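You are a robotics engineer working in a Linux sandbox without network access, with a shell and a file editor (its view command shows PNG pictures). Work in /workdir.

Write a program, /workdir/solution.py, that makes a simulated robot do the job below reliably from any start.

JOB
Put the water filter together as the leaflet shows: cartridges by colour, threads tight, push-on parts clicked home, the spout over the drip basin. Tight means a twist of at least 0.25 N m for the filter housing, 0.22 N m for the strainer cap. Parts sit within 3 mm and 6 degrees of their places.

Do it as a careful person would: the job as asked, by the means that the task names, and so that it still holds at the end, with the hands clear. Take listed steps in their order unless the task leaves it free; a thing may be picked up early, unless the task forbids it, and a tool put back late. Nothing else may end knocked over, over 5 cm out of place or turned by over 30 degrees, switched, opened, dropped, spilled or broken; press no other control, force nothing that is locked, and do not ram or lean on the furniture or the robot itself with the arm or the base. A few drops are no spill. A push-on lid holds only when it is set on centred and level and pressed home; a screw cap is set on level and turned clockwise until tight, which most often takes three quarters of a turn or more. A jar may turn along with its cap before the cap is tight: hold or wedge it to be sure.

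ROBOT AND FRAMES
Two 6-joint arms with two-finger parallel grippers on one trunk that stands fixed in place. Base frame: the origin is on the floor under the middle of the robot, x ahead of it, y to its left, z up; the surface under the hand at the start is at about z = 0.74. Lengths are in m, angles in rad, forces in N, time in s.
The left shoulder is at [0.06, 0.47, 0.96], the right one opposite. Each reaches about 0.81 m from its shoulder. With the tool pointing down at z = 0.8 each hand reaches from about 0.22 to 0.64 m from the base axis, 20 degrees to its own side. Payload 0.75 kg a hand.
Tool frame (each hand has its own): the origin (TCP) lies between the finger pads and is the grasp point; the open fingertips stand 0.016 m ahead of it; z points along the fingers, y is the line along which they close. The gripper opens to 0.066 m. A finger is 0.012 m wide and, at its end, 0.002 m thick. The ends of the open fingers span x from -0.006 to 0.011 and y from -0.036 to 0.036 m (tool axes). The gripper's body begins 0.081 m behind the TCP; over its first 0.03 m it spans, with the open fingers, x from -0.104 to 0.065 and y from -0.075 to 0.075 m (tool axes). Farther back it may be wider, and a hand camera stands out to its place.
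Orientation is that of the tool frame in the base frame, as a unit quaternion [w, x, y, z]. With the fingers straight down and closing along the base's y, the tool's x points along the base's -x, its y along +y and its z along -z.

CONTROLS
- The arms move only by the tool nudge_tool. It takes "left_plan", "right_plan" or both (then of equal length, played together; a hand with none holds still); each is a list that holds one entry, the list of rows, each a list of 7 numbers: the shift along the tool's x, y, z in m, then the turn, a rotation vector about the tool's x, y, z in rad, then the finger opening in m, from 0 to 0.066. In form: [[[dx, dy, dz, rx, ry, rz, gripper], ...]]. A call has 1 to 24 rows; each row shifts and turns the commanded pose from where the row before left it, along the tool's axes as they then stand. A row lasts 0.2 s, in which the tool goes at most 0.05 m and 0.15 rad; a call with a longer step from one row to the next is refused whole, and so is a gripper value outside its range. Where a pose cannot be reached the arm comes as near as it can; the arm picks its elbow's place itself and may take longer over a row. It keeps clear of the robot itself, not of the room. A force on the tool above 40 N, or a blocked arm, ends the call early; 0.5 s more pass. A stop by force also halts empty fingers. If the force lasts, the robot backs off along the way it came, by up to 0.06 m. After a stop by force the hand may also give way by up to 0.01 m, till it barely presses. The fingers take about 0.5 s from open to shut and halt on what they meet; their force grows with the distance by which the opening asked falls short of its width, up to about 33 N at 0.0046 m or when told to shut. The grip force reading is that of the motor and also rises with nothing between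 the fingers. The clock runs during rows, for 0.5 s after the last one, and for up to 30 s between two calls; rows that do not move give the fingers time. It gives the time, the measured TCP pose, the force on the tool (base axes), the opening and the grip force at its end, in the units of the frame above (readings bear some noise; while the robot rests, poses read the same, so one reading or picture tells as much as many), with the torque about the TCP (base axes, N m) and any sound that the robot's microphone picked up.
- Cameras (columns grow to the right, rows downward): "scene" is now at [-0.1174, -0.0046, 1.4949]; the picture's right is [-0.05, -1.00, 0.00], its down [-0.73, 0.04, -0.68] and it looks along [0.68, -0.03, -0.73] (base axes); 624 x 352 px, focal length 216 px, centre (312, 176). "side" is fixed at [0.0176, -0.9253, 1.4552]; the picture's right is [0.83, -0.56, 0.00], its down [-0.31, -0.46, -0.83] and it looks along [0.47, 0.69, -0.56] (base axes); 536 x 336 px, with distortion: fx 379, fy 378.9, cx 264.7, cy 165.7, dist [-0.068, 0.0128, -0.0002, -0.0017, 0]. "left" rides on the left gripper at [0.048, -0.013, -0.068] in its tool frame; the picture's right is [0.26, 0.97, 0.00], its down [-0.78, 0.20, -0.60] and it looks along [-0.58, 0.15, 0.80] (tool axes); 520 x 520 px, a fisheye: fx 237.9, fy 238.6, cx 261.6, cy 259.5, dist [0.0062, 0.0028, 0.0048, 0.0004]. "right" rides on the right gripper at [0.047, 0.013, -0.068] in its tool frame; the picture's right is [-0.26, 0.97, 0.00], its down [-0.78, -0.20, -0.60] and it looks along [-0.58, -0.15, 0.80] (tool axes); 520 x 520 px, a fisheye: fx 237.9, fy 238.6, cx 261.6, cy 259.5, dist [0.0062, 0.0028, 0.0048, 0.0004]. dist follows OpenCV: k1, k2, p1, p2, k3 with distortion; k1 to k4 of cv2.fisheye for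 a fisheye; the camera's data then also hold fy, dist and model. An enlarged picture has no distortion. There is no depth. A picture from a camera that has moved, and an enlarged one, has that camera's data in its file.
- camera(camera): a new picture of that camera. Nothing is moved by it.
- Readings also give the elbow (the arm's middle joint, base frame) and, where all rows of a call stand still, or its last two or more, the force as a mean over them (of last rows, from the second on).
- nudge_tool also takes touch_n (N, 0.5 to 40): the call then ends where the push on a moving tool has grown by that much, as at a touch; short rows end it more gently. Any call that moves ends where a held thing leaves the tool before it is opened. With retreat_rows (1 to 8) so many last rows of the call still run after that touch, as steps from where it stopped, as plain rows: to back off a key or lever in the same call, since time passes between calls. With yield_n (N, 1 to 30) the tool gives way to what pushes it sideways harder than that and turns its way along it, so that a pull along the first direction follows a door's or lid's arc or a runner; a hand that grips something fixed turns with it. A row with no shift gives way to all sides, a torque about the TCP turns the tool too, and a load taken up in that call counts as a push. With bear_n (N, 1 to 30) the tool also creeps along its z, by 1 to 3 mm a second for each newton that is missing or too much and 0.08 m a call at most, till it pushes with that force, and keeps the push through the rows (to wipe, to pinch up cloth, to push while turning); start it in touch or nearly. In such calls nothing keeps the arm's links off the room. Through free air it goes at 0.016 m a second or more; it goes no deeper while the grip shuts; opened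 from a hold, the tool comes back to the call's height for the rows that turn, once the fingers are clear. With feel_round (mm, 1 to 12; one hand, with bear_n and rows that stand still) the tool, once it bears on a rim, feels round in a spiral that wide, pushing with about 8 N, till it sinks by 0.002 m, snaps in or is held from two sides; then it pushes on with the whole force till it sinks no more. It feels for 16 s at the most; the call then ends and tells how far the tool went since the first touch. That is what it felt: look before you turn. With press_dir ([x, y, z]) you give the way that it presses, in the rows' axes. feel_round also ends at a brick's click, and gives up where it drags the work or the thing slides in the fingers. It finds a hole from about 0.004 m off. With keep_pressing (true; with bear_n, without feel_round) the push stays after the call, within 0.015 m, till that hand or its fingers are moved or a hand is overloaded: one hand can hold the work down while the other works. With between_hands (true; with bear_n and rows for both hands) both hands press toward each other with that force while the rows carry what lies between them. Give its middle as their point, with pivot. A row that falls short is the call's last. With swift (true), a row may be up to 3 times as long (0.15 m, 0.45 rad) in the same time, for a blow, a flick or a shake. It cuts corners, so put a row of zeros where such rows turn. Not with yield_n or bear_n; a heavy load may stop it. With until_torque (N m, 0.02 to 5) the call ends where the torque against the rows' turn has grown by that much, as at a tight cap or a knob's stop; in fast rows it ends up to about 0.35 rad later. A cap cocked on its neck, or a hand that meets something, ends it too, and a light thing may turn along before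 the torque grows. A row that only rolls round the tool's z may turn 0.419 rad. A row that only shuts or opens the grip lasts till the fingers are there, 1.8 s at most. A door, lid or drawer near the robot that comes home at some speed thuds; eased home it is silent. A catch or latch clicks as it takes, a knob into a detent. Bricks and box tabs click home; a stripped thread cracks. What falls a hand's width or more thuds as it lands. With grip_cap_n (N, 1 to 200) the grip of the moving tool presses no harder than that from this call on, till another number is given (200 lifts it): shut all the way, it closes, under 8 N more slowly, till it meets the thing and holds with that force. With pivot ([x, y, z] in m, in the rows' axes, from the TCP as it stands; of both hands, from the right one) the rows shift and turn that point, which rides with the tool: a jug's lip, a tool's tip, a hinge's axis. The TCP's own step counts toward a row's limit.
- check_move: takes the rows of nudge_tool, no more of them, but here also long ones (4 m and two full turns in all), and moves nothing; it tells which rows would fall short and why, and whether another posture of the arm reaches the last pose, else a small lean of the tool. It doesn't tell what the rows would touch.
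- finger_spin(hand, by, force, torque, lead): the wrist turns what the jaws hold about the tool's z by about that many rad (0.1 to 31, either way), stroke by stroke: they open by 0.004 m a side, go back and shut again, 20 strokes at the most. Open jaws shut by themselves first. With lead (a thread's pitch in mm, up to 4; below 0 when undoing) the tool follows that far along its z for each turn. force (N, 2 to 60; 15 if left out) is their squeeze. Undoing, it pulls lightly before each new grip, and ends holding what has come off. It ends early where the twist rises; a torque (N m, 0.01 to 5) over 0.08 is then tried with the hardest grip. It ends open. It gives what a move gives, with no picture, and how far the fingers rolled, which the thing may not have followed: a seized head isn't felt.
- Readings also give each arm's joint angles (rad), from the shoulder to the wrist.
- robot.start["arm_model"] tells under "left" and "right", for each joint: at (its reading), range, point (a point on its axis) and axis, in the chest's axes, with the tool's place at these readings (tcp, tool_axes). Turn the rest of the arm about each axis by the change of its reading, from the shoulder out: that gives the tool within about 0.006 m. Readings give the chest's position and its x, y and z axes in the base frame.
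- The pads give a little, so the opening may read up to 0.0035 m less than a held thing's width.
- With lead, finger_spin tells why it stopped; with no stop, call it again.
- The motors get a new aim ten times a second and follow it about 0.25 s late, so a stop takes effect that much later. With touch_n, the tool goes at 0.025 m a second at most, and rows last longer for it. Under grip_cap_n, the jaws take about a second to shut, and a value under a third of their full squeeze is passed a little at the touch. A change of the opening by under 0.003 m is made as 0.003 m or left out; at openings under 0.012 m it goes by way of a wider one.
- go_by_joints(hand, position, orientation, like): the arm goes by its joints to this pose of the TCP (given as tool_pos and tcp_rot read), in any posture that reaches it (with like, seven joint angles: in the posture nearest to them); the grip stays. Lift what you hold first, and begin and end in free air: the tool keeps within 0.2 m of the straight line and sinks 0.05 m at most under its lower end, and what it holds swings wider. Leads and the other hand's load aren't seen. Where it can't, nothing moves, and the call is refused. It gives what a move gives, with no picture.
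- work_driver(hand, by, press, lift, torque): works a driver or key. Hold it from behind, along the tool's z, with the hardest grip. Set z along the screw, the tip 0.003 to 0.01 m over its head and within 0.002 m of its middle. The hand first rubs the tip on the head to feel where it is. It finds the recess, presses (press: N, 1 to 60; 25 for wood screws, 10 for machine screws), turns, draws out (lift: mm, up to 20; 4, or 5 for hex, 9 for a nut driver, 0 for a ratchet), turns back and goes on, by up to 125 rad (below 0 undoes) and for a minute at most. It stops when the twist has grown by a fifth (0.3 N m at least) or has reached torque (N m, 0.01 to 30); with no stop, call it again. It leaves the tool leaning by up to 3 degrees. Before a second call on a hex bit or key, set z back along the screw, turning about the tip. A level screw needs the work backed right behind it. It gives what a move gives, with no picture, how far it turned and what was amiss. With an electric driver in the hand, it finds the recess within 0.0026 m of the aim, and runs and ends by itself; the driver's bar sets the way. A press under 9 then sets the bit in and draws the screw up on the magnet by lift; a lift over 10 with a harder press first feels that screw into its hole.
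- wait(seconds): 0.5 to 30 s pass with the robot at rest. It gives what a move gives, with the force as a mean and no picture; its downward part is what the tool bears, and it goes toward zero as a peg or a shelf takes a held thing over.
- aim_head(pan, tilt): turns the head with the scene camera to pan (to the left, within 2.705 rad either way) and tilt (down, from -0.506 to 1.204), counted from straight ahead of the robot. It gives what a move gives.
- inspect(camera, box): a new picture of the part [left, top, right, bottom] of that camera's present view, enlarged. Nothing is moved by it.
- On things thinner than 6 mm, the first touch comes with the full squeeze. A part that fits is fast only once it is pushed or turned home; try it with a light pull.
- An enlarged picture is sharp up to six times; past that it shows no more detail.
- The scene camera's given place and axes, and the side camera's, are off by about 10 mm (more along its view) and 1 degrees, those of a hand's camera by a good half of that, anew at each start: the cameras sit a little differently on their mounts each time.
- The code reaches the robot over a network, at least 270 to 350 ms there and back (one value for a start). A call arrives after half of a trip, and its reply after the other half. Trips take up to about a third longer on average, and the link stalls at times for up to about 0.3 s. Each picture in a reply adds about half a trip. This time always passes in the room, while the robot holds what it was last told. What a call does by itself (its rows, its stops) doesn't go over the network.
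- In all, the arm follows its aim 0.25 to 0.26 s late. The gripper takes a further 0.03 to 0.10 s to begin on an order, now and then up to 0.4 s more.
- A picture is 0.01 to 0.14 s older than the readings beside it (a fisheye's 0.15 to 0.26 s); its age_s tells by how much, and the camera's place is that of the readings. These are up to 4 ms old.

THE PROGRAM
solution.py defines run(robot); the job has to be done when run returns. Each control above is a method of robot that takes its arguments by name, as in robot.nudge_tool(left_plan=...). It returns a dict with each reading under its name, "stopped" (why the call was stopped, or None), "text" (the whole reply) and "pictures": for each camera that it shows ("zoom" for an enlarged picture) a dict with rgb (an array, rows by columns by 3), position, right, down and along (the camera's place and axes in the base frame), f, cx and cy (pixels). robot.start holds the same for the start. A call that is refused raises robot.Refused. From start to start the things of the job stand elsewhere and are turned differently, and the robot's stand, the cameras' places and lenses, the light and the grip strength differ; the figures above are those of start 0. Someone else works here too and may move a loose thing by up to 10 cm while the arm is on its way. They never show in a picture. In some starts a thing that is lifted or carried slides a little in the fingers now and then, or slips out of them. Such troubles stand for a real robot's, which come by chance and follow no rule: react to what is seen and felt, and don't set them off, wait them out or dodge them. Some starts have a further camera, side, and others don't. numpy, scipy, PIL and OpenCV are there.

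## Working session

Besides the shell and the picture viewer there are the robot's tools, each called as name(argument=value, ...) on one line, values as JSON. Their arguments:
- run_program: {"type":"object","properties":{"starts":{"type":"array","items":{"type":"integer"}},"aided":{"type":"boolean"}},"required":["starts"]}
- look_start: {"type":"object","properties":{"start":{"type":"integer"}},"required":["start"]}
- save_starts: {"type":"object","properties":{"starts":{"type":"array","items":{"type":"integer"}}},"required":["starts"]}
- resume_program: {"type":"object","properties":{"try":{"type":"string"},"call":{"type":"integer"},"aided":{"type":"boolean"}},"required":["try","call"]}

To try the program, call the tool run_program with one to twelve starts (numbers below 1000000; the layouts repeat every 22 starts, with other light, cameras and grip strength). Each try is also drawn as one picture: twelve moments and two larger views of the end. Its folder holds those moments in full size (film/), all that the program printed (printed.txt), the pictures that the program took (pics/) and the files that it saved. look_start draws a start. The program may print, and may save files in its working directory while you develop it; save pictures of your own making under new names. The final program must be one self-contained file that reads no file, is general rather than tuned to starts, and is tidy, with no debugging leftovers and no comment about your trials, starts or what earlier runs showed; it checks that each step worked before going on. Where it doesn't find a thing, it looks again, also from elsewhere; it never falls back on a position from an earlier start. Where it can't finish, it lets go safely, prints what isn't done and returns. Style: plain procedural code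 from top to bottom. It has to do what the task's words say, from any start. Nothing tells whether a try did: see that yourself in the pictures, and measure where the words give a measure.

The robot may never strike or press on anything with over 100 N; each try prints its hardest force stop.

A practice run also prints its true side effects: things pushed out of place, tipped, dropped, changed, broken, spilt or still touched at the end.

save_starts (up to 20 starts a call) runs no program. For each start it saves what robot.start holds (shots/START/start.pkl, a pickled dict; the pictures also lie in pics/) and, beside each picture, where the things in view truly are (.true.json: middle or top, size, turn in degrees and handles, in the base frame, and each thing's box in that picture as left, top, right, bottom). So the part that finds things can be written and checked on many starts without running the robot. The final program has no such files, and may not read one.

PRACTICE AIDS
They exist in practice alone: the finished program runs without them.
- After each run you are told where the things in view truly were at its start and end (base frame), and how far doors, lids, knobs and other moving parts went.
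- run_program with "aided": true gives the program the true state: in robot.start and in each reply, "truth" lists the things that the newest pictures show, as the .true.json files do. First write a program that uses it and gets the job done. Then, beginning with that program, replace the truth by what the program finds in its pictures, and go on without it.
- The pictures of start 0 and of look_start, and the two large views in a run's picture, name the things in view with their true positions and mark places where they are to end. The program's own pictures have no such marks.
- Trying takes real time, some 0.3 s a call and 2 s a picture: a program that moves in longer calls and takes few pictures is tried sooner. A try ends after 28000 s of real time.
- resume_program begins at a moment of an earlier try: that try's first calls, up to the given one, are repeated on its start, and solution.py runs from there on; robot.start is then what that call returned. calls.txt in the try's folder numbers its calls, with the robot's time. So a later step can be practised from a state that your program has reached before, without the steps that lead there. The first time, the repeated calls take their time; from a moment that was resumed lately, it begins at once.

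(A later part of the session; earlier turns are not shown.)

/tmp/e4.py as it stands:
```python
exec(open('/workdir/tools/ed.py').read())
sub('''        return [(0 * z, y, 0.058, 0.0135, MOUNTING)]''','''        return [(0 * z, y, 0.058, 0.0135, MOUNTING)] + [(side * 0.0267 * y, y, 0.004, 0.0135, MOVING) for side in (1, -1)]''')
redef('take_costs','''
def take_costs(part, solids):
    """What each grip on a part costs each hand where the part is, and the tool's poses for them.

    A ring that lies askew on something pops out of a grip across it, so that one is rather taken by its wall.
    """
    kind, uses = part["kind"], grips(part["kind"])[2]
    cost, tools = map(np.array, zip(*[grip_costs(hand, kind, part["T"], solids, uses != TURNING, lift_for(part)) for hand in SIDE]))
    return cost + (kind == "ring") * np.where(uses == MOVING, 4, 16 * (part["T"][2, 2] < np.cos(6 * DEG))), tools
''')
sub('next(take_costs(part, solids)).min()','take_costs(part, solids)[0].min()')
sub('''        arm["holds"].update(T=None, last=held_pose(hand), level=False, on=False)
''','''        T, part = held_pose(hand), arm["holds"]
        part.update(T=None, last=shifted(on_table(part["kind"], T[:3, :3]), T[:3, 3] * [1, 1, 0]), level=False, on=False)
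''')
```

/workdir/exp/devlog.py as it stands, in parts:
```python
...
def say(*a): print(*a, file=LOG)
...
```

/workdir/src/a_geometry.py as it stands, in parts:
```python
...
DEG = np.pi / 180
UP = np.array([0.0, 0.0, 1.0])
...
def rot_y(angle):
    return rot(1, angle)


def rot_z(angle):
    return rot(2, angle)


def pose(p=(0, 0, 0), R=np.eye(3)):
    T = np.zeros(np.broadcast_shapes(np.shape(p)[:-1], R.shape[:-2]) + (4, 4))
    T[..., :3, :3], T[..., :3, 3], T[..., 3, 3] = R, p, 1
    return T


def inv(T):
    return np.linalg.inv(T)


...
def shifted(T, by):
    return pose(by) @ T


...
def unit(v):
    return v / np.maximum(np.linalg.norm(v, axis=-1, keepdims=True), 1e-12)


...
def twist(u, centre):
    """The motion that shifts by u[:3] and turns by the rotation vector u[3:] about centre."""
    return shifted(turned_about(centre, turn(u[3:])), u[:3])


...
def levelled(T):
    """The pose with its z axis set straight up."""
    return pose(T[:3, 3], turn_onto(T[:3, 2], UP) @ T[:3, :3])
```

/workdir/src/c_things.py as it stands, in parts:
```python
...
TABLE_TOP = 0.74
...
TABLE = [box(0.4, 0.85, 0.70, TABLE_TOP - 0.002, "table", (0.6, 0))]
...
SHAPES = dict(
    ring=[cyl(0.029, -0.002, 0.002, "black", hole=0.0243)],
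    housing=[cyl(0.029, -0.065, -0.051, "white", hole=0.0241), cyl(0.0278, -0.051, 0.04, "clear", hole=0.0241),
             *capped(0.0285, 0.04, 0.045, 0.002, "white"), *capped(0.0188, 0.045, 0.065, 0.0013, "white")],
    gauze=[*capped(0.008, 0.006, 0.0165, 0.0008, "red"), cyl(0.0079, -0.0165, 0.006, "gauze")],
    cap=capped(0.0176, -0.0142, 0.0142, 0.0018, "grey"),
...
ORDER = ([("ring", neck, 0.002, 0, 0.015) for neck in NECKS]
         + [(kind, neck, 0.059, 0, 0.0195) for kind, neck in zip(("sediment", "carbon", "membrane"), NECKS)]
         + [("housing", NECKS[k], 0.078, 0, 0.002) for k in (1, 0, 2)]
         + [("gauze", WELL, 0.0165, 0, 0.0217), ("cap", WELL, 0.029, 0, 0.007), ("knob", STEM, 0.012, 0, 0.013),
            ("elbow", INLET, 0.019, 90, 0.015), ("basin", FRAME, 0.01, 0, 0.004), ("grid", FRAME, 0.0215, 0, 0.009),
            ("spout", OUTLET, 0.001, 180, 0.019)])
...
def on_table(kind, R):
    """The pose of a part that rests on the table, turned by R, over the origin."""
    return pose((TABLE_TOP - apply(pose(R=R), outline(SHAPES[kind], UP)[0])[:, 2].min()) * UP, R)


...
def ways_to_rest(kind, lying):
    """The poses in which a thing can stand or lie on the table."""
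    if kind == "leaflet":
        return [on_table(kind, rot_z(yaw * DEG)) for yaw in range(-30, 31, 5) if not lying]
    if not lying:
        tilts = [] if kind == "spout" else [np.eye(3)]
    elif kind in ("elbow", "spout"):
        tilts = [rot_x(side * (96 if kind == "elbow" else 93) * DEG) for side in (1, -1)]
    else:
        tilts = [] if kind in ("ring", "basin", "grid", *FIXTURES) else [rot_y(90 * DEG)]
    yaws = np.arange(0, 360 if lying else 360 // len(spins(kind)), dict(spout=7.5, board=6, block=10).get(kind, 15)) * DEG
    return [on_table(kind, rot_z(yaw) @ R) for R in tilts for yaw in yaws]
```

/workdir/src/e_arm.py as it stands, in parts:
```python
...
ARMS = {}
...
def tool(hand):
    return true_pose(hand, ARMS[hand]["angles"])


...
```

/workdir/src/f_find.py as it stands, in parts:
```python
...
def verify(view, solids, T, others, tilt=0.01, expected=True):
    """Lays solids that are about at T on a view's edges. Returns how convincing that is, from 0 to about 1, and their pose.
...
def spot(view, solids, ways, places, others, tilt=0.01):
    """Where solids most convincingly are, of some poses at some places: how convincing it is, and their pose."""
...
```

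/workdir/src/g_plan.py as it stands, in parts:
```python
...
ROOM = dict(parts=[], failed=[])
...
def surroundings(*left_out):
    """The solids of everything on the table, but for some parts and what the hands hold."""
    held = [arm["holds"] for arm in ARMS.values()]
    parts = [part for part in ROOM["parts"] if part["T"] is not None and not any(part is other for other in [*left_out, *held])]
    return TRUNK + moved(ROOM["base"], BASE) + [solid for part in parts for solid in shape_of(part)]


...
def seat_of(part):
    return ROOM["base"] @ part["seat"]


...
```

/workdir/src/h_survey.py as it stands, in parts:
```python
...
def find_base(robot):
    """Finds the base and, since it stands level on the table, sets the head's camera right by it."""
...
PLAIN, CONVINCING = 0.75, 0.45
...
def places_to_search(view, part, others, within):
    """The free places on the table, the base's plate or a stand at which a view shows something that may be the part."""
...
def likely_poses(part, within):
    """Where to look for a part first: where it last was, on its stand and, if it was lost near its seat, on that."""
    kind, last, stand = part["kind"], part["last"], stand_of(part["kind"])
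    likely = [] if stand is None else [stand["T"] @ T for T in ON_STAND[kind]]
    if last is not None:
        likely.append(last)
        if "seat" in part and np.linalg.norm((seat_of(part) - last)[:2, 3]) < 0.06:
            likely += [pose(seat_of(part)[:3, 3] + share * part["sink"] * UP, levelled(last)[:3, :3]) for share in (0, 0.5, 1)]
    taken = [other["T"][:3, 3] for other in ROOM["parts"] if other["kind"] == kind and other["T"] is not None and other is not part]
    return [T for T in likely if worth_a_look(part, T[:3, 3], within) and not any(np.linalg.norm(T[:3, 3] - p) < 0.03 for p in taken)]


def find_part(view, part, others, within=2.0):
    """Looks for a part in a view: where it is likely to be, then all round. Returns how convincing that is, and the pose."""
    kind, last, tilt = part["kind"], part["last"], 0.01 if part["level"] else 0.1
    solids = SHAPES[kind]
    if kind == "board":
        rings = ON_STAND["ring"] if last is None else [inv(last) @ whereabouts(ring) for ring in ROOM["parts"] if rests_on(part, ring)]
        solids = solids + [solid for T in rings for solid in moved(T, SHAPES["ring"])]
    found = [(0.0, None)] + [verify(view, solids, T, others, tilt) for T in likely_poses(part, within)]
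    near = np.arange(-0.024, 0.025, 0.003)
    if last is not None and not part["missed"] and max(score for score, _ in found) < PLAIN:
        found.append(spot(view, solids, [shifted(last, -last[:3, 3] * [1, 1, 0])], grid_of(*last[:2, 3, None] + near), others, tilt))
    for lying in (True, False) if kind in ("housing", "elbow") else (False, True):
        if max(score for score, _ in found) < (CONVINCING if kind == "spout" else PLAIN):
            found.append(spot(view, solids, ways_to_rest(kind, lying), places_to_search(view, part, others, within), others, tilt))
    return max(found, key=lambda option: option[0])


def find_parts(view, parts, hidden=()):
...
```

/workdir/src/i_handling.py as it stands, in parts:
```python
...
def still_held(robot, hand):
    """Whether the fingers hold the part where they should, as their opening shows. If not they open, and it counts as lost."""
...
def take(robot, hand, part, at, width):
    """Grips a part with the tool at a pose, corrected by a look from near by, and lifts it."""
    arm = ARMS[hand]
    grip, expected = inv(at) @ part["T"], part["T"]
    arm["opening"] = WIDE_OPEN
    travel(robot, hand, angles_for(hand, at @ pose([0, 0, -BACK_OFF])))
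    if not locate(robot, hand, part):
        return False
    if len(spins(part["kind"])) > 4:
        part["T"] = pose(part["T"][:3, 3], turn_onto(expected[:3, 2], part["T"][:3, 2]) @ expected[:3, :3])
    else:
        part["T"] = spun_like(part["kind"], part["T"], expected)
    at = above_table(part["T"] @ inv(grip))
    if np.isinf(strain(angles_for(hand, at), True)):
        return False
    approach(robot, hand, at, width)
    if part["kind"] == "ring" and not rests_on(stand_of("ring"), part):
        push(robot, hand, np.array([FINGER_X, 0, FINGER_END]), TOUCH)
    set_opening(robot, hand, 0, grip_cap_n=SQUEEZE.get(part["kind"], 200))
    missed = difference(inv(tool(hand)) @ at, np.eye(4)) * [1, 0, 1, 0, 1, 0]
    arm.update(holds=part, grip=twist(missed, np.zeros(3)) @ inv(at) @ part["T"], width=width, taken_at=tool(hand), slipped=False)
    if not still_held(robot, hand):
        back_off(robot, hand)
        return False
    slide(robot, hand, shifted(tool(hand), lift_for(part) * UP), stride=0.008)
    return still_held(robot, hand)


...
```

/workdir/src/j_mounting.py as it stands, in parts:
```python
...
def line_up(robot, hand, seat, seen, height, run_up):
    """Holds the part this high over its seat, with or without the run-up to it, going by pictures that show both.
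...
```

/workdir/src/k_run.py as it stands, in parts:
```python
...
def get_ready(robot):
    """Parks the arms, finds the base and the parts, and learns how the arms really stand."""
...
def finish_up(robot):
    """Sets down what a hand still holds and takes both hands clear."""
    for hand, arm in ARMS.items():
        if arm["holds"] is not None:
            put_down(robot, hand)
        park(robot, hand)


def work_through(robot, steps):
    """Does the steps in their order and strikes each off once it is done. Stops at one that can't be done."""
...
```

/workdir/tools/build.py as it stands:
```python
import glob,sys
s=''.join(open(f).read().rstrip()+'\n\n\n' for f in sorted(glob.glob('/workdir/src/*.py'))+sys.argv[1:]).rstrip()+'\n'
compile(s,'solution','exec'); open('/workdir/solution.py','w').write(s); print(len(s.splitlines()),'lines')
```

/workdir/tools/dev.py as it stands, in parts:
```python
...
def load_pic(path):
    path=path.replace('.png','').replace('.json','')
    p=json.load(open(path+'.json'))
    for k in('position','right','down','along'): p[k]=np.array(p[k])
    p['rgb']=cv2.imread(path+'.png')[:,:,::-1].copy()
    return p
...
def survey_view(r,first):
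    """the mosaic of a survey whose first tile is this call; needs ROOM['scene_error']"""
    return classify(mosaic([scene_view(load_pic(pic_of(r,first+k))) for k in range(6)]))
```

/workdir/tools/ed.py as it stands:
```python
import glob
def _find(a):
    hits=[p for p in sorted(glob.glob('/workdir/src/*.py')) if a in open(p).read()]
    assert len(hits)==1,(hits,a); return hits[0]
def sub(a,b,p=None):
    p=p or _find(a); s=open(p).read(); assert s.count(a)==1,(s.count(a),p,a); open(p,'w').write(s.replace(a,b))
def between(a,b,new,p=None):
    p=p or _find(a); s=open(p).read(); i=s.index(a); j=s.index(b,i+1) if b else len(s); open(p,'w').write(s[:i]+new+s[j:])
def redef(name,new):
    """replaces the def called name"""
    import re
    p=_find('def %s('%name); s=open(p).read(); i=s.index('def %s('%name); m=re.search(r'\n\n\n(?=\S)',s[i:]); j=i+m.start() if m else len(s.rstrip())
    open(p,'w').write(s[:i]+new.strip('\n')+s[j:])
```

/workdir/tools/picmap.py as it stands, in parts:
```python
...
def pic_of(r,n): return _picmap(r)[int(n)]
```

```bash
cd /workdir && grep -n "grip_cap_n" -B6 -A8 exp/e4.py | cut -c1-200 | head -60; grep -h "ring" -A0 runs/027_start145/log.txt | sed -n 8,30p | cut -c1-170; sed -n '/seated False/,/mount_part/p' runs/027_start145/log.txt | head -20 | cut -c1-170; ls runs | sed 's/_start.*//' | uniq -c | tr '\n' ' '; df -h /workdir | tail -1; python3 - <<'EOF'
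import pickle,glob
f=sorted(glob.glob('/workdir/runs/013*/log*')+glob.glob('/workdir/runs/013*/printed.txt'))
print(f[:4])
EOF
```

```text
21-        arm['opening'] = opening_for(arm['width'])
22-        if k == 0:
23-            travel(robot, hand, angles_for(hand, swing[0] @ pose([0, 0, -0.03]))); slide(robot, hand, swing[0], 0.008)
24-        else:
25-            follow(robot, hand, angles_for(hand, swing[:DEV['reached']:][::-1]))
26-        trim(robot, hand, swing[0], np.zeros(3), (0.001, 0.0015, 1.5 * DEG))
27:        set_opening(robot, hand, 0, grip_cap_n=200); state(robot, hand, 'gripped')
28-        R0 = tool(hand)[:3, :3]
29-        for piece in np.array_split(swing[1:], 3):
30-            r = follow(robot, hand, angles_for(hand, shifted(piece, -0.003 * UP)), free=False, until_torque=TIGHT_TWIST, rest=0)
31-            state(robot, hand, 'turn %.0f' % (turn_vector(tool(hand)[:3, :3] @ R0.T)[2] / DEG)); tell(robot, '', kind, seen)
32-            if r['stopped']: break
33-        DEV['reached'] = 1 + int(np.argmin([np.linalg.norm(difference(T, tool(hand))[3:]) for T in swing]))
34-        set_opening(robot, hand, opening_for(arm['width']))
35-        if r['stopped']: break
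[101 247s] mount_part ring True =====
[101 247s] plan_grip ring (470 -404 758) right w58 29/-47 via None c3.7
[101 247s] plan_grip ring (471 -326 759) right w58 30/-47 via None c2.9
[101 247s] plan_grip ring (471 -326 759) right w58 30/-47 via None c2.9
--
[139 316s] mount_part ring True =====
[139 316s] plan_grip ring (470 -403 758) right w58 15/-37 via None c1.3
--
[183 383s] plan_grip ring (559 -102 785)t18 right w58 18/3 via None c3.0
--
[206 417s] survey 13s ring(554 -107 774) housingNone
[206 417s] find_again ring (554 -107 774)
--
[209 439s] mount_part ring True =====
[180 379s] seated False (2.4 1.9 8.9) t19.1 turn -71 true 561 -103 785 t19 y-18
[183 383s] seated False (2.5 2.0 8.9) t18.8 turn -71 true 561 -103 785 t19 y-18
[183 383s] plan_grip ring (559 -102 785)t18 right w58 18/3 via None c3.0
[192 399s] push 4 F (-11 -7 2) moved (-2.5 -1.8 -7.3)
[195 405s] slide HELD BACK (-7.0 -4.7 -37.9)
[195 405s] take True gap 45.8 true 553 -108 776 t0 y-19
   [196] nudge_tool stopped=stopped in row 4 (right hand): the held thing left the tool; the commanded pose is now the  
[198 411s] still_held LOST
[206 417s] survey 13s ring(554 -107 774) housingNone
[206 417s] find_again ring (554 -107 774)
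[209 439s] seated True (-0.6 -0.0 -0.4) t0.0 turn -70 true 553 -108 776 t0 y-19
[209 439s] mount_part ring True =====
      1 003       2 004       1 005       2 006       3 007       1 008       1 009      11 010       1 011       5 012       5 013       5 014       1 015       5 016       1 017       1 018       1 019       4 021       4 022       4 023       8 024       6 025       6 026       6 027       8 028       1 029       1 030      10 031      12 032      10 033      10 034      10 035 /dev/vda        252G   17G   65G  21% /
['/workdir/runs/013_start0/log.txt', '/workdir/runs/013_start0/printed.txt', '/workdir/runs/013_start1/log.txt', '/workdir/runs/013_start1/printed.txt']
```

```bash
cd /workdir && python3 - <<'EOF'
exec(open('tools/ed.py').read())
print(open('tools/ed.py').read())
EOF
cat > tools/hungtest.py <<'EOF'
exec(open('/workdir/tools/dev.py').read())
import time
r = '035_235'
class Fake:
    def aim_head(self, **k): pass
    def camera(self, **k): return dict(pictures=dict(scene=load_pic(pic_of(r, 6))))
    def inspect(self, **k): return dict(pictures=dict(zoom=load_pic(pic_of(r, 7))))
print(find_base(Fake()), ROOM['base'][:3, 3])
view = survey_view(r, 98)
ROOM['parts'] = []
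part = dict(kind='ring', T=None, on=False, level=False, missed=[], seat=pose([0, 0.085, 0.002]), sink=0.015)
part['last'] = shifted(on_table('ring', np.eye(3)), seat_of(part)[:3, 3] * [1, 1, 0])
ROOM['parts'].append(part)
others = TABLE + surroundings()
t = time.time(); s, T = find_part(view, part, others, 0.13); print(s, None if T is None else ((T - seat_of(part))[:3, 3], np.arccos(T[2, 2]) / DEG), time.time() - t)
for T in likely_poses(part, 0.13):
    s, U = verify(view, SHAPES['ring'], T, others, 0.1)
    print('%.2f' % s, np.round((T - seat_of(part))[:3, 3] * 1e3), np.round((U - seat_of(part))[:3, 3] * 1e3), int(np.arccos(U[2, 2]) / DEG))
EOF
python3 tools/hungtest.py
```

```text
import glob
def _find(a):
    hits=[p for p in sorted(glob.glob('/workdir/src/*.py')) if a in open(p).read()]
    assert len(hits)==1,(hits,a); return hits[0]
def sub(a,b,p=None):
    p=p or _find(a); s=open(p).read(); assert s.count(a)==1,(s.count(a),p,a); open(p,'w').write(s.replace(a,b))
def between(a,b,new,p=None):
    p=p or _find(a); s=open(p).read(); i=s.index(a); j=s.index(b,i+1) if b else len(s); open(p,'w').write(s[:i]+new+s[j:])
def redef(name,new):
    """replaces the def called name"""
    import re
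    p=_find('def %s('%name); s=open(p).read(); i=s.index('def %s('%name); m=re.search(r'\n\n\n(?=\S)',s[i:]); j=i+m.start() if m else len(s.rstrip())
    open(p,'w').write(s[:i]+new.strip('\n')+s[j:])

True [0.5572 0.0229 0.774 ]
0.2675219500210811 (array([ 0.0091, -0.003 , -0.0009]), np.float64(5.154930904863691)) 0.14321684837341309
0.00 [  0.   0. -34.] [  0.   0. -34.] 0
0.15 [0. 0. 0.] [ 3. -5.  2.] 2
0.15 [0. 0. 7.] [ 0. -5.  7.] 1
0.13 [ 0.  0. 15.] [-3. -1. 12.] 3
```

```bash
cd /workdir && python3 - <<'EOF'
exec(open('tools/ed.py').read())
sub('''    return [on_table(kind, rot_z(yaw) @ R) for R in tilts for yaw in yaws]''',
'''    return [on_table(kind, rot_z(yaw) @ R) for R in tilts for yaw in yaws]


@functools.cache
def ways_to_lean(kind):
    """The poses in which a flat part can rest with one side raised on something."""
    return [on_table(kind, rot_z(azimuth) @ rot_y(21 * DEG) @ rot_z(-azimuth) @ T[:3, :3])
            for azimuth in np.arange(0, 360, 30) * DEG for T in ways_to_rest(kind, False)[::2] if kind in ("ring", "basin", "grid")]''')
sub('''            likely += [pose(seat_of(part)[:3, 3] + share * part["sink"] * UP, levelled(last)[:3, :3]) for share in (0, 0.5, 1)]
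''', '''            likely += [pose(seat_of(part)[:3, 3] + share * part["sink"] * UP, levelled(last)[:3, :3]) for share in (0, 0.5, 1)]
            likely += [shifted(T, seat_of(part)[:3, 3] + off * unit(T[:3, 2] * [1, 1, 0]) - (TABLE_TOP + 0.002) * UP)
                       for T in ways_to_lean(kind) for off in (0.004, 0.01, 0.016) if kind == "ring"]
''')
sub('''            found.append(spot(view, solids, ways_to_rest(kind, lying), places_to_search(view, part, others, within), others, tilt))
    return''', '''            found.append(spot(view, solids, ways_to_rest(kind, lying), places_to_search(view, part, others, within), others, tilt))
    if not part["level"] and max(score for score, _ in found) < CONVINCING:
        found.append(spot(view, solids, ways_to_lean(kind), places_to_search(view, part, others, min(within, 0.2)), others, tilt))
    return''')
EOF
python3 tools/hungtest.py | sort -r | head -12
```

```text
True [0.5572 0.0229 0.774 ]
1.0124808868948774 (array([ 0.0049, -0.0065,  0.0099]), np.float64(21.19754125021877)) 0.7304410934448242
1.01 [ 4.  0. 10.] [ 5. -7. 10.] 21
0.99 [ 9. -5. 10.] [ 7. -6.  8.] 21
0.98 [  8. -14.  10.] [ 6. -6.  9.] 22
0.96 [ 5. -9. 10.] [ 5. -7. 10.] 22
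0.96 [ 3. -2. 10.] [ 5. -7. 10.] 21
0.95 [14. -8. 10.] [ 9. -6.  6.] 21
0.95 [ 2. -3. 10.] [ 4. -7. 11.] 22
0.94 [ 0. -4. 10.] [ 3. -7. 12.] 22
0.93 [  0. -16.  10.] [ 2. -7. 13.] 22
0.93 [  0. -10.  10.] [ 3. -7. 12.] 22
```

```bash
cd /workdir && python3 - <<'EOF'
exec(open('tools/ed.py').read())
sub('''    """Grips a part with the tool at a pose, corrected by a look from near by, and lifts it."""''',
    '''    """Grips a part with the tool at a pose, corrected by a look from near by, and lifts it.

    A ring that doesn't give in the grip has dropped round a neck, and is left there.
    """''')
sub('''    arm.update(holds=part, grip=twist(missed, np.zeros(3)) @ inv(at) @ part["T"], width=width, taken_at=tool(hand), slipped=False)
    if not still_held''', '''    arm.update(holds=part, grip=twist(missed, np.zeros(3)) @ inv(at) @ part["T"], width=width, taken_at=tool(hand),
               slipped=part["kind"] == "ring" and arm["gap"] > 0.04)
    if not still_held''')
EOF
cat > exp/hung.py <<'EOF'
_put_on = put_on
RNG = np.random.default_rng(int(time.time() * 1e3) % 100000)
def put_on(robot, hand, seen):
    arm = ARMS[hand]; part = arm['holds']
    if part.get('hung'): return _put_on(robot, hand, seen)
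    part['hung'] = True
    a, d = RNG.uniform(0, 2 * np.pi), RNG.uniform(0.005, 0.016)
    seat = shifted(inv(ROOM['base']) @ seen, d * rot_z(a)[:, 0])
    seen = line_up(robot, hand, seat, seen, 0.039, False)
    say('DROPPING %.0f mm towards %.0f' % (d * 1e3, a / DEG))
    arm['slipped'] = True; still_held(robot, hand)
    return False
def _run(robot):
    get_ready(robot)
    steps = list(ORDER[:3]); work_through(robot, steps); finish_up(robot); say('left', [s[0] for s in steps])
PATIENCE = 1300
EOF
python3 tools/build.py exp/devlog.py exp/trace.py exp/hung.py
```

```text
2607 lines
```

run_program(starts=[235,220,222,225,228,231,236,238], aided=true)

```text
start 235: the program ran to its end; ended at 425 s after 175 calls; force stops 0; side effects: none; picture: runs/036_start235/film.png
truly, at the start (base frame, m): seal ring middle [0.487, -0.3, 0.759], turned -92.0 degrees; sediment cartridge middle [0.583, 0.228, 0.784], turned 94.0 degrees; seal ring middle [0.485, -0.378, 0.759], turned -92.0 degrees; carbon cartridge middle [0.454, 0.296, 0.784], turned 167.0 degrees; seal ring middle [0.482, -0.456, 0.759], turned -92.0 degrees; membrane cartridge middle [0.374, 0.208, 0.784], turned -105.0 degrees; gauze strainer middle [0.705, 0.298, 0.756], turned 84.0 degrees; drip basin middle [0.582, -0.31, 0.75], turned -94.0 degrees; drip grid middle [0.367, -0.461, 0.75], turned 42.0 degrees; filter housing middle [0.665, 0.147, 0.769], turned 86.0 degrees; filter housing middle [0.519, 0.482, 0.769], turned 171.0 degrees; filter housing middle [0.812, 0.384, 0.769], turned -176.0 degrees; strainer cap middle [0.586, 0.402, 0.754], turned 48.0 degrees; inlet elbow middle [0.414, 0.42, 0.75], turned 161.0 degrees; tap knob middle [0.66, -0.419, 0.751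], turned -115.0 degrees; swan-neck spout middle [0.667, -0.314, 0.835], turned 2.0 degrees
truly, at the end (base frame, m): seal ring middle [0.56, 0.03, 0.776], turned -19.0 degrees; sediment cartridge middle [0.583, 0.228, 0.784], turned 94.0 degrees; seal ring middle [0.558, -0.054, 0.776], turned -15.0 degrees; carbon cartridge middle [0.454, 0.296, 0.784], turned 167.0 degrees; seal ring middle [0.56, 0.116, 0.776], turned -41.0 degrees; membrane cartridge middle [0.374, 0.208, 0.784], turned -105.0 degrees; gauze strainer middle [0.705, 0.298, 0.756], turned 84.0 degrees; drip basin middle [0.582, -0.31, 0.75], turned -94.0 degrees; drip grid middle [0.367, -0.461, 0.75], turned 42.0 degrees; filter housing middle [0.665, 0.147, 0.769], turned 86.0 degrees; filter housing middle [0.519, 0.482, 0.769], turned 171.0 degrees; filter housing middle [0.812, 0.384, 0.769], turned -176.0 degrees; strainer cap middle [0.586, 0.402, 0.754], turned 48.0 degrees; inlet elbow middle [0.414, 0.42, 0.75], turned 161.0 degrees; tap knob middle [0.66, -0.419, 0.751], turned -115.0 degrees; swan-neck spout middle [0.667, -0.314, 0.835], turned 2.0 degrees

start 220: the program ran to its end; ended at 404 s after 172 calls; force stops 0; side effects: none; picture: runs/036_start220/film.png
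truly, at the start (base frame, m): seal ring middle [0.36, -0.266, 0.759], turned -89.0 degrees; sediment cartridge middle [0.466, 0.286, 0.784], turned -164.0 degrees; seal ring middle [0.362, -0.344, 0.759], turned -89.0 degrees; carbon cartridge middle [0.547, 0.435, 0.784], turned -25.0 degrees; seal ring middle [0.363, -0.422, 0.759], turned -89.0 degrees; membrane cartridge middle [0.427, 0.216, 0.784], turned 93.0 degrees; gauze strainer middle [0.359, -0.028, 0.756], turned 110.0 degrees; drip basin middle [0.522, -0.328, 0.75], turned 51.0 degrees; drip grid middle [0.55, -0.577, 0.75], turned -49.0 degrees; filter housing middle [0.668, 0.228, 0.769], turned 2.0 degrees; filter housing middle [0.801, 0.436, 0.769], turned 69.0 degrees; filter housing middle [0.375, 0.097, 0.769], turned -141.0 degrees; strainer cap middle [0.384, 0.298, 0.754], turned 160.0 degrees; inlet elbow middle [0.557, 0.224, 0.75], turned -24.0 degrees; tap knob middle [0.69, -0.135, 0.751], turned 136.0 degrees; swan-neck spout middle [0.672, -0.402, 0.835], turned -2.0 degrees
truly, at the end (base frame, m): seal ring middle [0.558, -0.02, 0.776], turned -10.0 degrees; sediment cartridge middle [0.466, 0.286, 0.784], turned -164.0 degrees; seal ring middle [0.558, 0.065, 0.776], turned -9.0 degrees; carbon cartridge middle [0.547, 0.435, 0.784], turned -25.0 degrees; seal ring middle [0.558, -0.104, 0.776], turned -11.0 degrees; membrane cartridge middle [0.427, 0.216, 0.784], turned 93.0 degrees; gauze strainer middle [0.359, -0.028, 0.756], turned 110.0 degrees; drip basin middle [0.522, -0.328, 0.75], turned 51.0 degrees; drip grid middle [0.55, -0.577, 0.75], turned -49.0 degrees; filter housing middle [0.668, 0.228, 0.769], turned 2.0 degrees; filter housing middle [0.801, 0.436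, 0.769], turned 69.0 degrees; filter housing middle [0.375, 0.097, 0.769], turned -141.0 degrees; strainer cap middle [0.384, 0.298, 0.754], turned 160.0 degrees; inlet elbow middle [0.557, 0.224, 0.75], turned -24.0 degrees; tap knob middle [0.69, -0.135, 0.751], turned 136.0 degrees; swan-neck spout middle [0.672, -0.402, 0.835], turned -2.0 degrees

start 222: the program ran to its end; ended at 1106 s after 497 calls; force stops 0; side effects: none; picture: runs/036_start222/film.png
truly, at the start (base frame, m): seal ring middle [0.466, -0.36, 0.759], turned -83.0 degrees; sediment cartridge middle [0.461, 0.169, 0.784], turned -165.0 degrees; seal ring middle [0.475, -0.438, 0.759], turned -83.0 degrees; carbon cartridge middle [0.615, 0.352, 0.784], turned -97.0 degrees; seal ring middle [0.484, -0.515, 0.759], turned -83.0 degrees; membrane cartridge middle [0.625, 0.15, 0.784], turned -110.0 degrees; gauze strainer middle [0.471, 0.23, 0.756], turned -125.0 degrees; drip basin middle [0.601, -0.4, 0.75], turned -106.0 degrees; drip grid middle [0.48, -0.678, 0.75], turned 153.0 degrees; filter housing middle [0.751, 0.396, 0.769], turned 178.0 degrees; filter housing middle [0.299, 0.174, 0.769], turned -35.0 degrees; filter housing middle [0.727, 0.275, 0.769], turned -53.0 degrees; strainer cap middle [0.39, 0.044, 0.754], turned 128.0 degrees; tap knob middle [0.32, -0.372, 0.751], turned 108.0 degrees; swan-neck spout middle [0.698, -0.408, 0.835], turned -2.0 degrees; water filter base middle [0.525, -0.117, 0.774], turned -90.0 degrees
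truly, at the end (base frame, m): seal ring middle [0.466, -0.36, 0.759], turned -83.0 degrees; sediment cartridge middle [0.461, 0.169, 0.784], turned -165.0 degrees; seal ring middle [0.475, -0.438, 0.759], turned -83.0 degrees; carbon cartridge middle [0.615, 0.352, 0.784], turned -97.0 degrees; seal ring middle [0.479, -0.049, 0.776], turned -172.0 degrees; membrane cartridge middle [0.625, 0.15, 0.784], turned -110.0 degrees; drip basin middle [0.601, -0.4, 0.75], turned -106.0 degrees; drip grid middle [0.48, -0.678, 0.75], turned 153.0 degrees; filter housing middle [0.751, 0.396, 0.769], turned 178.0 degrees; filter housing middle [0.299, 0.174, 0.769], turned -35.0 degrees; filter housing middle [0.727, 0.275, 0.769], turned -53.0 degrees; strainer cap middle [0.39, 0.044, 0.754], turned 128.0 degrees; inlet elbow middle [0.719, 0.178, 0.75], turned 98.0 degrees; tap knob middle [0.32, -0.372, 0.751], turned 108.0 degrees; swan-neck spout middle [0.698, -0.408, 0.835], turned -2.0 degrees; simmer ring middle [0.31, 0.78, 0.756], turned -90.0 degrees

start 225: the program ran to its end; ended at 598 s after 243 calls; force stops 0; side effects: none; picture: runs/036_start225/film.png
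truly, at the start (base frame, m): seal ring middle [0.484, -0.216, 0.759], turned -91.0 degrees; sediment cartridge middle [0.527, 0.419, 0.784], turned -171.0 degrees; seal ring middle [0.483, -0.294, 0.759], turned -91.0 degrees; carbon cartridge middle [0.443, 0.507, 0.784], turned -8.0 degrees; seal ring middle [0.482, -0.372, 0.759], turned -91.0 degrees; membrane cartridge middle [0.448, 0.289, 0.784], turned 113.0 degrees; gauze strainer middle [0.304, 0.447, 0.756], turned 135.0 degrees; drip basin middle [0.582, -0.228, 0.75], turned -68.0 degrees; drip grid middle [0.711, -0.419, 0.75], turned 13.0 degrees; filter housing middle [0.762, 0.335, 0.769], turned -169.0 degrees; filter housing middle [0.34, 0.313, 0.769], turned -85.0 degrees; filter housing middle [0.628, 0.387, 0.769], turned -117.0 degrees; strainer cap middle [0.353, 0.105, 0.754], turned 105.0 degrees; inlet elbow middle [0.75, 0.524, 0.75], turned 130.0 degrees; tap knob middle [0.372, -0.177, 0.751], turned -134.0 degrees; swan-neck spout middle [0.676, -0.296, 0.835], turned 0.0 degrees
truly, at the end (base frame, m): seal ring middle [0.56, 0.081, 0.776], turned -8.0 degrees; sediment cartridge middle [0.527, 0.419, 0.784], turned -171.0 degrees; seal ring middle [0.558, -0.004, 0.776], turned -16.0 degrees; carbon cartridge middle [0.443, 0.507, 0.784], turned -8.0 degrees; seal ring middle [0.56, 0.166, 0.776], turned 1.0 degrees; membrane cartridge middle [0.448, 0.289, 0.784], turned 113.0 degrees; gauze strainer middle [0.304, 0.447, 0.756], turned 135.0 degrees; drip basin middle [0.582, -0.228, 0.75], turned -68.0 degrees; drip grid middle [0.711, -0.419, 0.75], turned 13.0 degrees; filter housing middle [0.762, 0.335, 0.769], turned -169.0 degrees; filter housing middle [0.34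, 0.313, 0.769], turned -85.0 degrees; filter housing middle [0.628, 0.387, 0.769], turned -117.0 degrees; strainer cap middle [0.353, 0.105, 0.754], turned 105.0 degrees; inlet elbow middle [0.75, 0.524, 0.75], turned 130.0 degrees; tap knob middle [0.372, -0.177, 0.751], turned -134.0 degrees; swan-neck spout middle [0.676, -0.296, 0.835], turned 0.0 degrees

start 228: the program ran to its end; ended at 1082 s after 390 calls; force stops 0; side effects: none; picture: runs/036_start228/film.png
truly, at the start (base frame, m): seal ring middle [0.438, -0.31, 0.759], turned -114.0 degrees; sediment cartridge middle [0.574, 0.299, 0.784], turned -91.0 degrees; seal ring middle [0.406, -0.381, 0.759], turned -114.0 degrees; carbon cartridge middle [0.463, 0.459, 0.784], turned 112.0 degrees; seal ring middle [0.374, -0.452, 0.759], turned -114.0 degrees; membrane cartridge middle [0.575, 0.241, 0.784], turned 107.0 degrees; gauze strainer middle [0.336, 0.219, 0.756], turned -169.0 degrees; drip basin middle [0.556, -0.279, 0.75], turned -82.0 degrees; drip grid middle [0.755, -0.499, 0.75], turned 84.0 degrees; filter housing middle [0.667, 0.164, 0.769], turned 89.0 degrees; filter housing middle [0.653, 0.478, 0.769], turned 127.0 degrees; filter housing middle [0.557, 0.404, 0.769], turned -61.0 degrees; strainer cap middle [0.505, 0.235, 0.754], turned 78.0 degrees; inlet elbow middle [0.394, 0.331, 0.75], turned -79.0 degrees; tap knob middle [0.292, -0.059, 0.751], turned -2.0 degrees; swan-neck spout middle [0.67, -0.359, 0.835], turned 4.0 degrees
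truly, at the end (base frame, m): seal ring middle [0.558, 0.031, 0.776], turned -18.0 degrees; sediment cartridge middle [0.574, 0.299, 0.784], turned -91.0 degrees; seal ring middle [0.559, 0.114, 0.776], turned -38.0 degrees; carbon cartridge middle [0.463, 0.459, 0.784], turned 112.0 degrees; seal ring middle [0.561, 0.031, 0.786], turned 109.0 degrees; membrane cartridge middle [0.575, 0.241, 0.784], turned 107.0 degrees; gauze strainer middle [0.336, 0.219, 0.756], turned -169.0 degrees; drip basin middle [0.556, -0.279, 0.75], turned -82.0 degrees; drip grid middle [0.755, -0.499, 0.75], turned 84.0 degrees; filter housing middle [0.667, 0.164, 0.769], turned 89.0 degrees; filter housing middle [0.653, 0.478, 0.769], turned 127.0 degrees; filter housing middle [0.557, 0.404, 0.769], turned -61.0 degrees; strainer cap middle [0.505, 0.235, 0.754], turned 78.0 degrees; inlet elbow middle [0.394, 0.331, 0.75], turned -79.0 degrees; tap knob middle [0.292, -0.059, 0.751], turned -2.0 degrees; swan-neck spout middle [0.67, -0.359, 0.835], turned 4.0 degrees

start 231: the program ran to its end; ended at 413 s after 171 calls; force stops 0; side effects: none; picture: runs/036_start231/film.png
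truly, at the start (base frame, m): seal ring middle [0.369, -0.173, 0.759], turned -86.0 degrees; sediment cartridge middle [0.568, 0.286, 0.784], turned -160.0 degrees; seal ring middle [0.375, -0.251, 0.759], turned -86.0 degrees; carbon cartridge middle [0.404, 0.373, 0.784], turned -114.0 degrees; seal ring middle [0.38, -0.329, 0.759], turned -86.0 degrees; membrane cartridge middle [0.629, 0.233, 0.784], turned -89.0 degrees; gauze strainer middle [0.515, 0.352, 0.756], turned 55.0 degrees; drip basin middle [0.498, -0.354, 0.75], turned -89.0 degrees; drip grid middle [0.484, -0.267, 0.75], turned -52.0 degrees; filter housing middle [0.304, 0.267, 0.769], turned 177.0 degrees; filter housing middle [0.734, 0.312, 0.769], turned -141.0 degrees; filter housing middle [0.46, 0.257, 0.769], turned 141.0 degrees; strainer cap middle [0.368, -0.066, 0.754], turned 122.0 degrees; inlet elbow middle [0.645, 0.416, 0.75], turned -41.0 degrees; tap knob middle [0.517, -0.528, 0.751], turned 1.0 degrees; swan-neck spout middle [0.687, -0.239, 0.835], turned -6.0 degrees
truly, at the end (base frame, m): seal ring middle [0.559, -0.056, 0.776], turned -46.0 degrees; sediment cartridge middle [0.568, 0.286, 0.784], turned -160.0 degrees; seal ring middle [0.558, 0.03, 0.776], turned 162.0 degrees; carbon cartridge middle [0.404, 0.373, 0.784], turned -114.0 degrees; seal ring middle [0.559, 0.114, 0.776], turned 6.0 degrees; membrane cartridge middle [0.629, 0.233, 0.784], turned -89.0 degrees; gauze strainer middle [0.515, 0.352, 0.756], turned 55.0 degrees; drip basin middle [0.498, -0.354, 0.75], turned -89.0 degrees; drip grid middle [0.484, -0.267, 0.75], turned -52.0 degrees; filter housing middle [0.304, 0.267, 0.769], turned 177.0 degrees; filter housing middle [0.734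, 0.312, 0.769], turned -141.0 degrees; filter housing middle [0.46, 0.257, 0.769], turned 141.0 degrees; strainer cap middle [0.377, 0.016, 0.754], turned 121.0 degrees; inlet elbow middle [0.645, 0.416, 0.75], turned -41.0 degrees; tap knob middle [0.517, -0.528, 0.751], turned 1.0 degrees; swan-neck spout middle [0.687, -0.239, 0.835], turned -6.0 degrees

start 236: the program ran to its end; ended at 330 s after 146 calls; force stops 0; side effects: none; picture: runs/036_start236/film.png
truly, at the start (base frame, m): seal ring middle [0.475, -0.377, 0.759], turned -90.0 degrees; sediment cartridge middle [0.304, 0.051, 0.784], turned 172.0 degrees; seal ring middle [0.475, -0.455, 0.759], turned -90.0 degrees; carbon cartridge middle [0.318, 0.16, 0.784], turned -46.0 degrees; seal ring middle [0.475, -0.533, 0.759], turned -90.0 degrees; membrane cartridge middle [0.501, 0.145, 0.784], turned -13.0 degrees; gauze strainer middle [0.416, 0.098, 0.756], turned 52.0 degrees; drip basin middle [0.62, -0.46, 0.75], turned 88.0 degrees; drip grid middle [0.682, -0.591, 0.75], turned 69.0 degrees; filter housing middle [0.607, 0.119, 0.769], turned -14.0 degrees; filter housing middle [0.778, 0.293, 0.769], turned -35.0 degrees; filter housing middle [0.527, 0.382, 0.769], turned 80.0 degrees; strainer cap middle [0.351, 0.266, 0.754], turned -82.0 degrees; inlet elbow middle [0.537, 0.271, 0.75], turned -27.0 degrees; tap knob middle [0.401, -0.389, 0.751], turned 11.0 degrees; swan-neck spout middle [0.752, -0.387, 0.835], turned 9.0 degrees
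truly, at the end (base frame, m): seal ring middle [0.558, 0.016, 0.776], turned -23.0 degrees; sediment cartridge middle [0.304, 0.051, 0.784], turned 172.0 degrees; seal ring middle [0.559, -0.154, 0.776], turned -52.0 degrees; carbon cartridge middle [0.318, 0.16, 0.784], turned -46.0 degrees; seal ring middle [0.558, -0.07, 0.776], turned -77.0 degrees; membrane cartridge middle [0.501, 0.145, 0.784], turned -13.0 degrees; gauze strainer middle [0.416, 0.098, 0.756], turned 52.0 degrees; drip basin middle [0.62, -0.46, 0.75], turned 88.0 degrees; drip grid middle [0.682, -0.591, 0.75], turned 69.0 degrees; filter housing middle [0.607, 0.119, 0.769], turned -14.0 degrees; filter housing middle [0.778, 0.293, 0.769], turned -35.0 degrees; filter housing middle [0.527, 0.382, 0.769], turned 80.0 degrees; strainer cap middle [0.351, 0.266, 0.754], turned -82.0 degrees; inlet elbow middle [0.537, 0.271, 0.75], turned -27.0 degrees; tap knob middle [0.401, -0.389, 0.751], turned 11.0 degrees; swan-neck spout middle [0.752, -0.387, 0.835], turned 9.0 degrees

start 238: the program ran to its end; ended at 420 s after 177 calls; force stops 0; side effects: none; picture: runs/036_start238/film.png
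truly, at the start (base frame, m): seal ring middle [0.475, -0.277, 0.759], turned -90.0 degrees; sediment cartridge middle [0.606, 0.383, 0.784], turned -171.0 degrees; seal ring middle [0.475, -0.355, 0.759], turned -90.0 degrees; carbon cartridge middle [0.738, 0.384, 0.784], turned -148.0 degrees; seal ring middle [0.475, -0.433, 0.759], turned -90.0 degrees; membrane cartridge middle [0.565, 0.225, 0.784], turned -90.0 degrees; gauze strainer middle [0.405, 0.136, 0.756], turned -42.0 degrees; drip basin middle [0.606, -0.438, 0.75], turned -83.0 degrees; drip grid middle [0.762, -0.459, 0.75], turned -149.0 degrees; filter housing middle [0.679, 0.251, 0.769], turned -5.0 degrees; filter housing middle [0.499, 0.272, 0.769], turned -69.0 degrees; filter housing middle [0.616, 0.487, 0.769], turned -64.0 degrees; strainer cap middle [0.3, 0.269, 0.754], turned -119.0 degrees; inlet elbow middle [0.36, 0.438, 0.75], turned -147.0 degrees; tap knob middle [0.401, -0.431, 0.751], turned 167.0 degrees; swan-neck spout middle [0.738, -0.34, 0.835], turned -28.0 degrees
truly, at the end (base frame, m): seal ring middle [0.559, 0.031, 0.776], turned -19.0 degrees; sediment cartridge middle [0.606, 0.383, 0.784], turned -171.0 degrees; seal ring middle [0.56, -0.056, 0.776], turned -19.0 degrees; carbon cartridge middle [0.738, 0.384, 0.784], turned -148.0 degrees; seal ring middle [0.559, 0.114, 0.776], turned -39.0 degrees; membrane cartridge middle [0.565, 0.225, 0.784], turned -90.0 degrees; gauze strainer middle [0.405, 0.136, 0.756], turned -42.0 degrees; drip basin middle [0.606, -0.438, 0.75], turned -83.0 degrees; drip grid middle [0.762, -0.459, 0.75], turned -149.0 degrees; filter housing middle [0.679, 0.251, 0.769], turned -5.0 degrees; filter housing middle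 [0.499, 0.272, 0.769], turned -69.0 degrees; filter housing middle [0.616, 0.487, 0.769], turned -64.0 degrees; strainer cap middle [0.3, 0.269, 0.754], turned -119.0 degrees; inlet elbow middle [0.36, 0.438, 0.75], turned -147.0 degrees; tap knob middle [0.401, -0.431, 0.751], turned 167.0 degrees; swan-neck spout middle [0.738, -0.34, 0.835], turned -28.0 degrees
```

```bash
cd /workdir; for s in 235 220 225 231 236 238; do echo "== $s"; grep -h "DROPPING\|find_again\|seated\|take False\|plan_grip ring .*t[0-9]" runs/036_start$s/log.txt | cut -c1-110 | sed 's/ turn [-0-9]*//; s/ bias.*//' ; done
```

```text
== 235
DROPPING 12 mm towards 185
[106 266s] find_again ring (558 109 776)
[109 280s] seated True (0.9 0.4 0.0) t0.0 true 560 116 776 t0 y-41
DROPPING 14 mm towards 138
[134 332s] find_again ring (558 23 776)
[138 347s] seated True (0.8 0.2 0.1) t0.0 true 560 30 776 t0 y-19
DROPPING 8 mm towards 338
[168 400s] find_again ring (558 -61 775)
[172 415s] seated True (-0.3 0.7 -0.3) t0.0 true 558 -54 776 t0 y-15
== 220
DROPPING 14 mm towards 16
[103 257s] find_again ring (560 82 775)
[107 270s] seated True (-0.4 -0.6 -0.3) t0.0 true 558 65 776 t0 y-9
DROPPING 12 mm towards 345
[138 327s] find_again ring (561 -2 775)
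[142 342s] seated True (-0.4 0.7 -0.5) t0.0 true 558 -20 776 t0 y-10
DROPPING 8 mm towards 310
[167 383s] find_again ring (562 -87 775)
[170 396s] seated True (-0.2 0.8 -0.4) t0.0 true 558 -104 776 t0 y-11
== 225
[59 182s] take False gap 65.6 true 481 -375 759 t0 y-103
[67 188s] find_again ring (483 -384 756)
DROPPING 15 mm towards 177
[123 309s] find_again ring (557 157 787)t20
[123 309s] plan_grip ring (557 157 787)t20 left w4 35/23 via (390 30 742) c16.2
[137 350s] take False gap 66.0 true 560 166 776 t0 y1
[146 358s] find_again ring (563 157 777)
[149 371s] seated True (1.0 -0.4 -0.1) t0.0 true 560 166 776 t0 y1
DROPPING 12 mm towards 220
[205 505s] find_again ring (563 73 777)
[208 520s] seated True (0.9 0.4 -0.2) t0.0 true 560 81 776 t0 y-8
DROPPING 12 mm towards 338
[236 573s] find_again ring (562 -12 775)
[240 588s] seated True (-0.3 0.7 -0.5) t0.0 true 558 -4 776 t0 y-16
== 231
DROPPING 10 mm towards 80
[101 253s] find_again ring (562 119 775)
[104 266s] seated True (0.1 -0.9 -0.3) t0.0 true 559 114 776 t0 y6
DROPPING 10 mm towards 355
[133 324s] find_again ring (561 34 776)
[137 339s] seated True (-0.4 -0.0 -0.5) t0.0 true 558 30 776 t0 y162
DROPPING 12 mm towards 122
[164 388s] find_again ring (562 -51 776)
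[168 403s] seated True (0.9 -0.4 -0.6) t0.0 true 559 -56 776 t0 y-46
== 236
DROPPING 11 mm towards 301
[79 185s] find_again ring (559 13 775)
[83 200s] seated True (-0.0 0.4 -0.7) t0.0 true 558 16 776 t0 y-23
DROPPING 7 mm towards 29
[112 255s] find_again ring (559 -73 775)
[116 269s] seated True (-0.4 -0.1 -0.6) t0.0 true 558 -70 776 t0 y-77
DROPPING 12 mm towards 273
[141 308s] find_again ring (560 -157 776)
[144 322s] seated True (0.1 1.0 -0.3) t0.0 true 559 -154 776 t0 y-52
== 238
DROPPING 10 mm towards 106
[106 259s] find_again ring (545 131 775)
[110 274s] seated True (0.2 -0.6 -0.1) t0.0 true 559 114 776 t0 y-39
DROPPING 14 mm towards 35
[137 328s] find_again ring (545 47 776)
[141 343s] seated True (0.2 0.5 -0.7) t0.0 true 559 31 776 t0 y-19
DROPPING 11 mm towards 101
[170 395s] find_again ring (545 -39 776)
[174 410s] seated True (1.0 -0.2 -0.4) t0.0 true 560 -56 776 t0 y-19
```

```bash
cd /workdir && echo == 222; sed -n '/DROPPING/,$p' runs/036_start222/log.txt | grep -v "survey\|still_held\|push" | head -24 | cut -c1-130; echo == 228;  sed -n '/DROPPING/,$p' runs/036_start228/log.txt | grep -v "survey\|still_held\|push" | sed -n '8,60p' | cut -c1-130
```

```text
== 222
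== 228
[116 301s] take True gap 27.5 true 439 -311 800 t1 y-114
[121 312s] line_up NONE
DROPPING 8 mm towards 45
[131 324s] find_again ring (373 -466 746)
[131 324s] plan_grip ring (373 -466 746) right w58 44/139 via None c9.5
[134 344s] locate False (373 -466 746) -> None
[134 344s] take False gap 66.0 true 374 -452 759 t0 y-114
[143 354s] find_again ring (373 -466 746)
[143 354s] plan_grip ring (373 -466 746) right w58 45/-51 via None c10.8
[145 370s] locate False (373 -466 746) -> None
[145 370s] take False gap 66.0 true 374 -452 759 t0 y-114
[153 378s] find_again ring (364 -457 759)
[153 378s] plan_grip ring (364 -457 759) right w58 43/-93 via None c9.1 7s
[155 397s] locate False (364 -457 759) -> None
[155 397s] take False gap 66.0 true 374 -452 759 t0 y-114
[163 405s] find_again ring (364 -457 759)
[163 405s] plan_grip ring (364 -457 759) right w58 46/120 via None c10.5 7s
[167 427s] locate False (364 -457 759) -> (361 -432 748)
[167 427s] take False gap 66.0 true 374 -452 759 t0 y-114
[167 427s] plan_grip ring (361 -432 748) right w58 43/-111 via None c9.6 7s
[171 450s] locate False (361 -432 748) -> None
[171 450s] take False gap 66.0 true 374 -452 759 t0 y-114
[179 458s] find_again ring (373 -466 746)
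[179 458s] plan_grip ring (373 -466 746) right w58 44/170 via None c11.4
[182 472s] locate True (373 -466 746) -> (366 -460 760)
[187 485s] take True gap 27.2 true 373 -450 799 t0 y-111
[197 509s] see_grip (1.4 -0.4 2.7)(-0.0 -0.1 -0.1)
[202 519s] lower 44/-16 c6 13.8 of 15 (1.5 3.6 20.9)(1.1 -1.6 18.5)(1.9 -1.7 13.8) true 559 31 776 t0 y-19
[211 532s] lower 44/-15 c7 14.1 of 15 (2.5 2.9 24.1)(2.0 1.9 21.3)(2.0 -0.8 14.1) true 559 31 776 t0 y-19
[220 548s] lower 45/-15 c7 13.7 of 15 (1.3 3.0 25.1)(1.0 -0.6 21.0)(1.8 -0.5 13.7) true 559 31 776 t0 y-19
[227 559s] lower 44/-15 c4 6.5 of 15 (1.6 2.7 23.3)(1.3 1.0 21.7)(4.4 0.4 6.5) true 559 31 777 t2 y-18
[232 564s] seated True (-0.2 1.0 -0.1) t0.0 turn 140 true 558 31 776 t0 y-18 bias (-0.9 -3.4 23.3)
[232 564s] mount_part ring True =====
[232 564s] plan_grip ring (370 -465 758) right w58 23/-54 via None c3.2
[235 577s] locate False (370 -465 758) -> None
[235 577s] take False gap 66.0 true 558 31 776 t0 y-18
[267 664s] find_again ring (549 35 775)
[267 664s] plan_grip ring (549 35 775) left w58 45/-28 via None c8.5
[270 674s] locate False (549 35 775) -> (550 106 775)t6
[270 674s] take False gap 66.0 true 561 31 786 t13 y109
[270 674s] plan_grip ring (550 106 775)t6 left w58 13/-4 via (270 90 742) c27.7
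[272 683s] locate False (550 106 775)t6 -> None
[272 683s] take False gap 66.0 true 559 114 776 t0 y-38
[298 763s] find_again ring (546 57 785)t20
[298 763s] plan_grip ring (546 57 785)t20 left w4 17/-29 via (360 -90 742) c17.5 5s
[301 776s] locate False (546 57 785)t20 -> (558 7 774)t6
[301 776s] take False gap 66.0 true 561 31 786 t13 y109
[301 776s] plan_grip ring (558 7 774)t6 NONE
[301 776s] draw ring NONE (558 7 774)t6 true 558 31 776 t0 y-18 -> (558 7 774)t6 true 558 31 776 t0 y-18
[332 874s] find_again ring (549 35 775)
[332 874s] plan_grip ring (549 35 775) left w58 45/-48 via None c11.6
[335 885s] locate False (549 35 775) -> (548 -20 774)
[335 885s] take False gap 66.0 true 561 31 786 t13 y109
```

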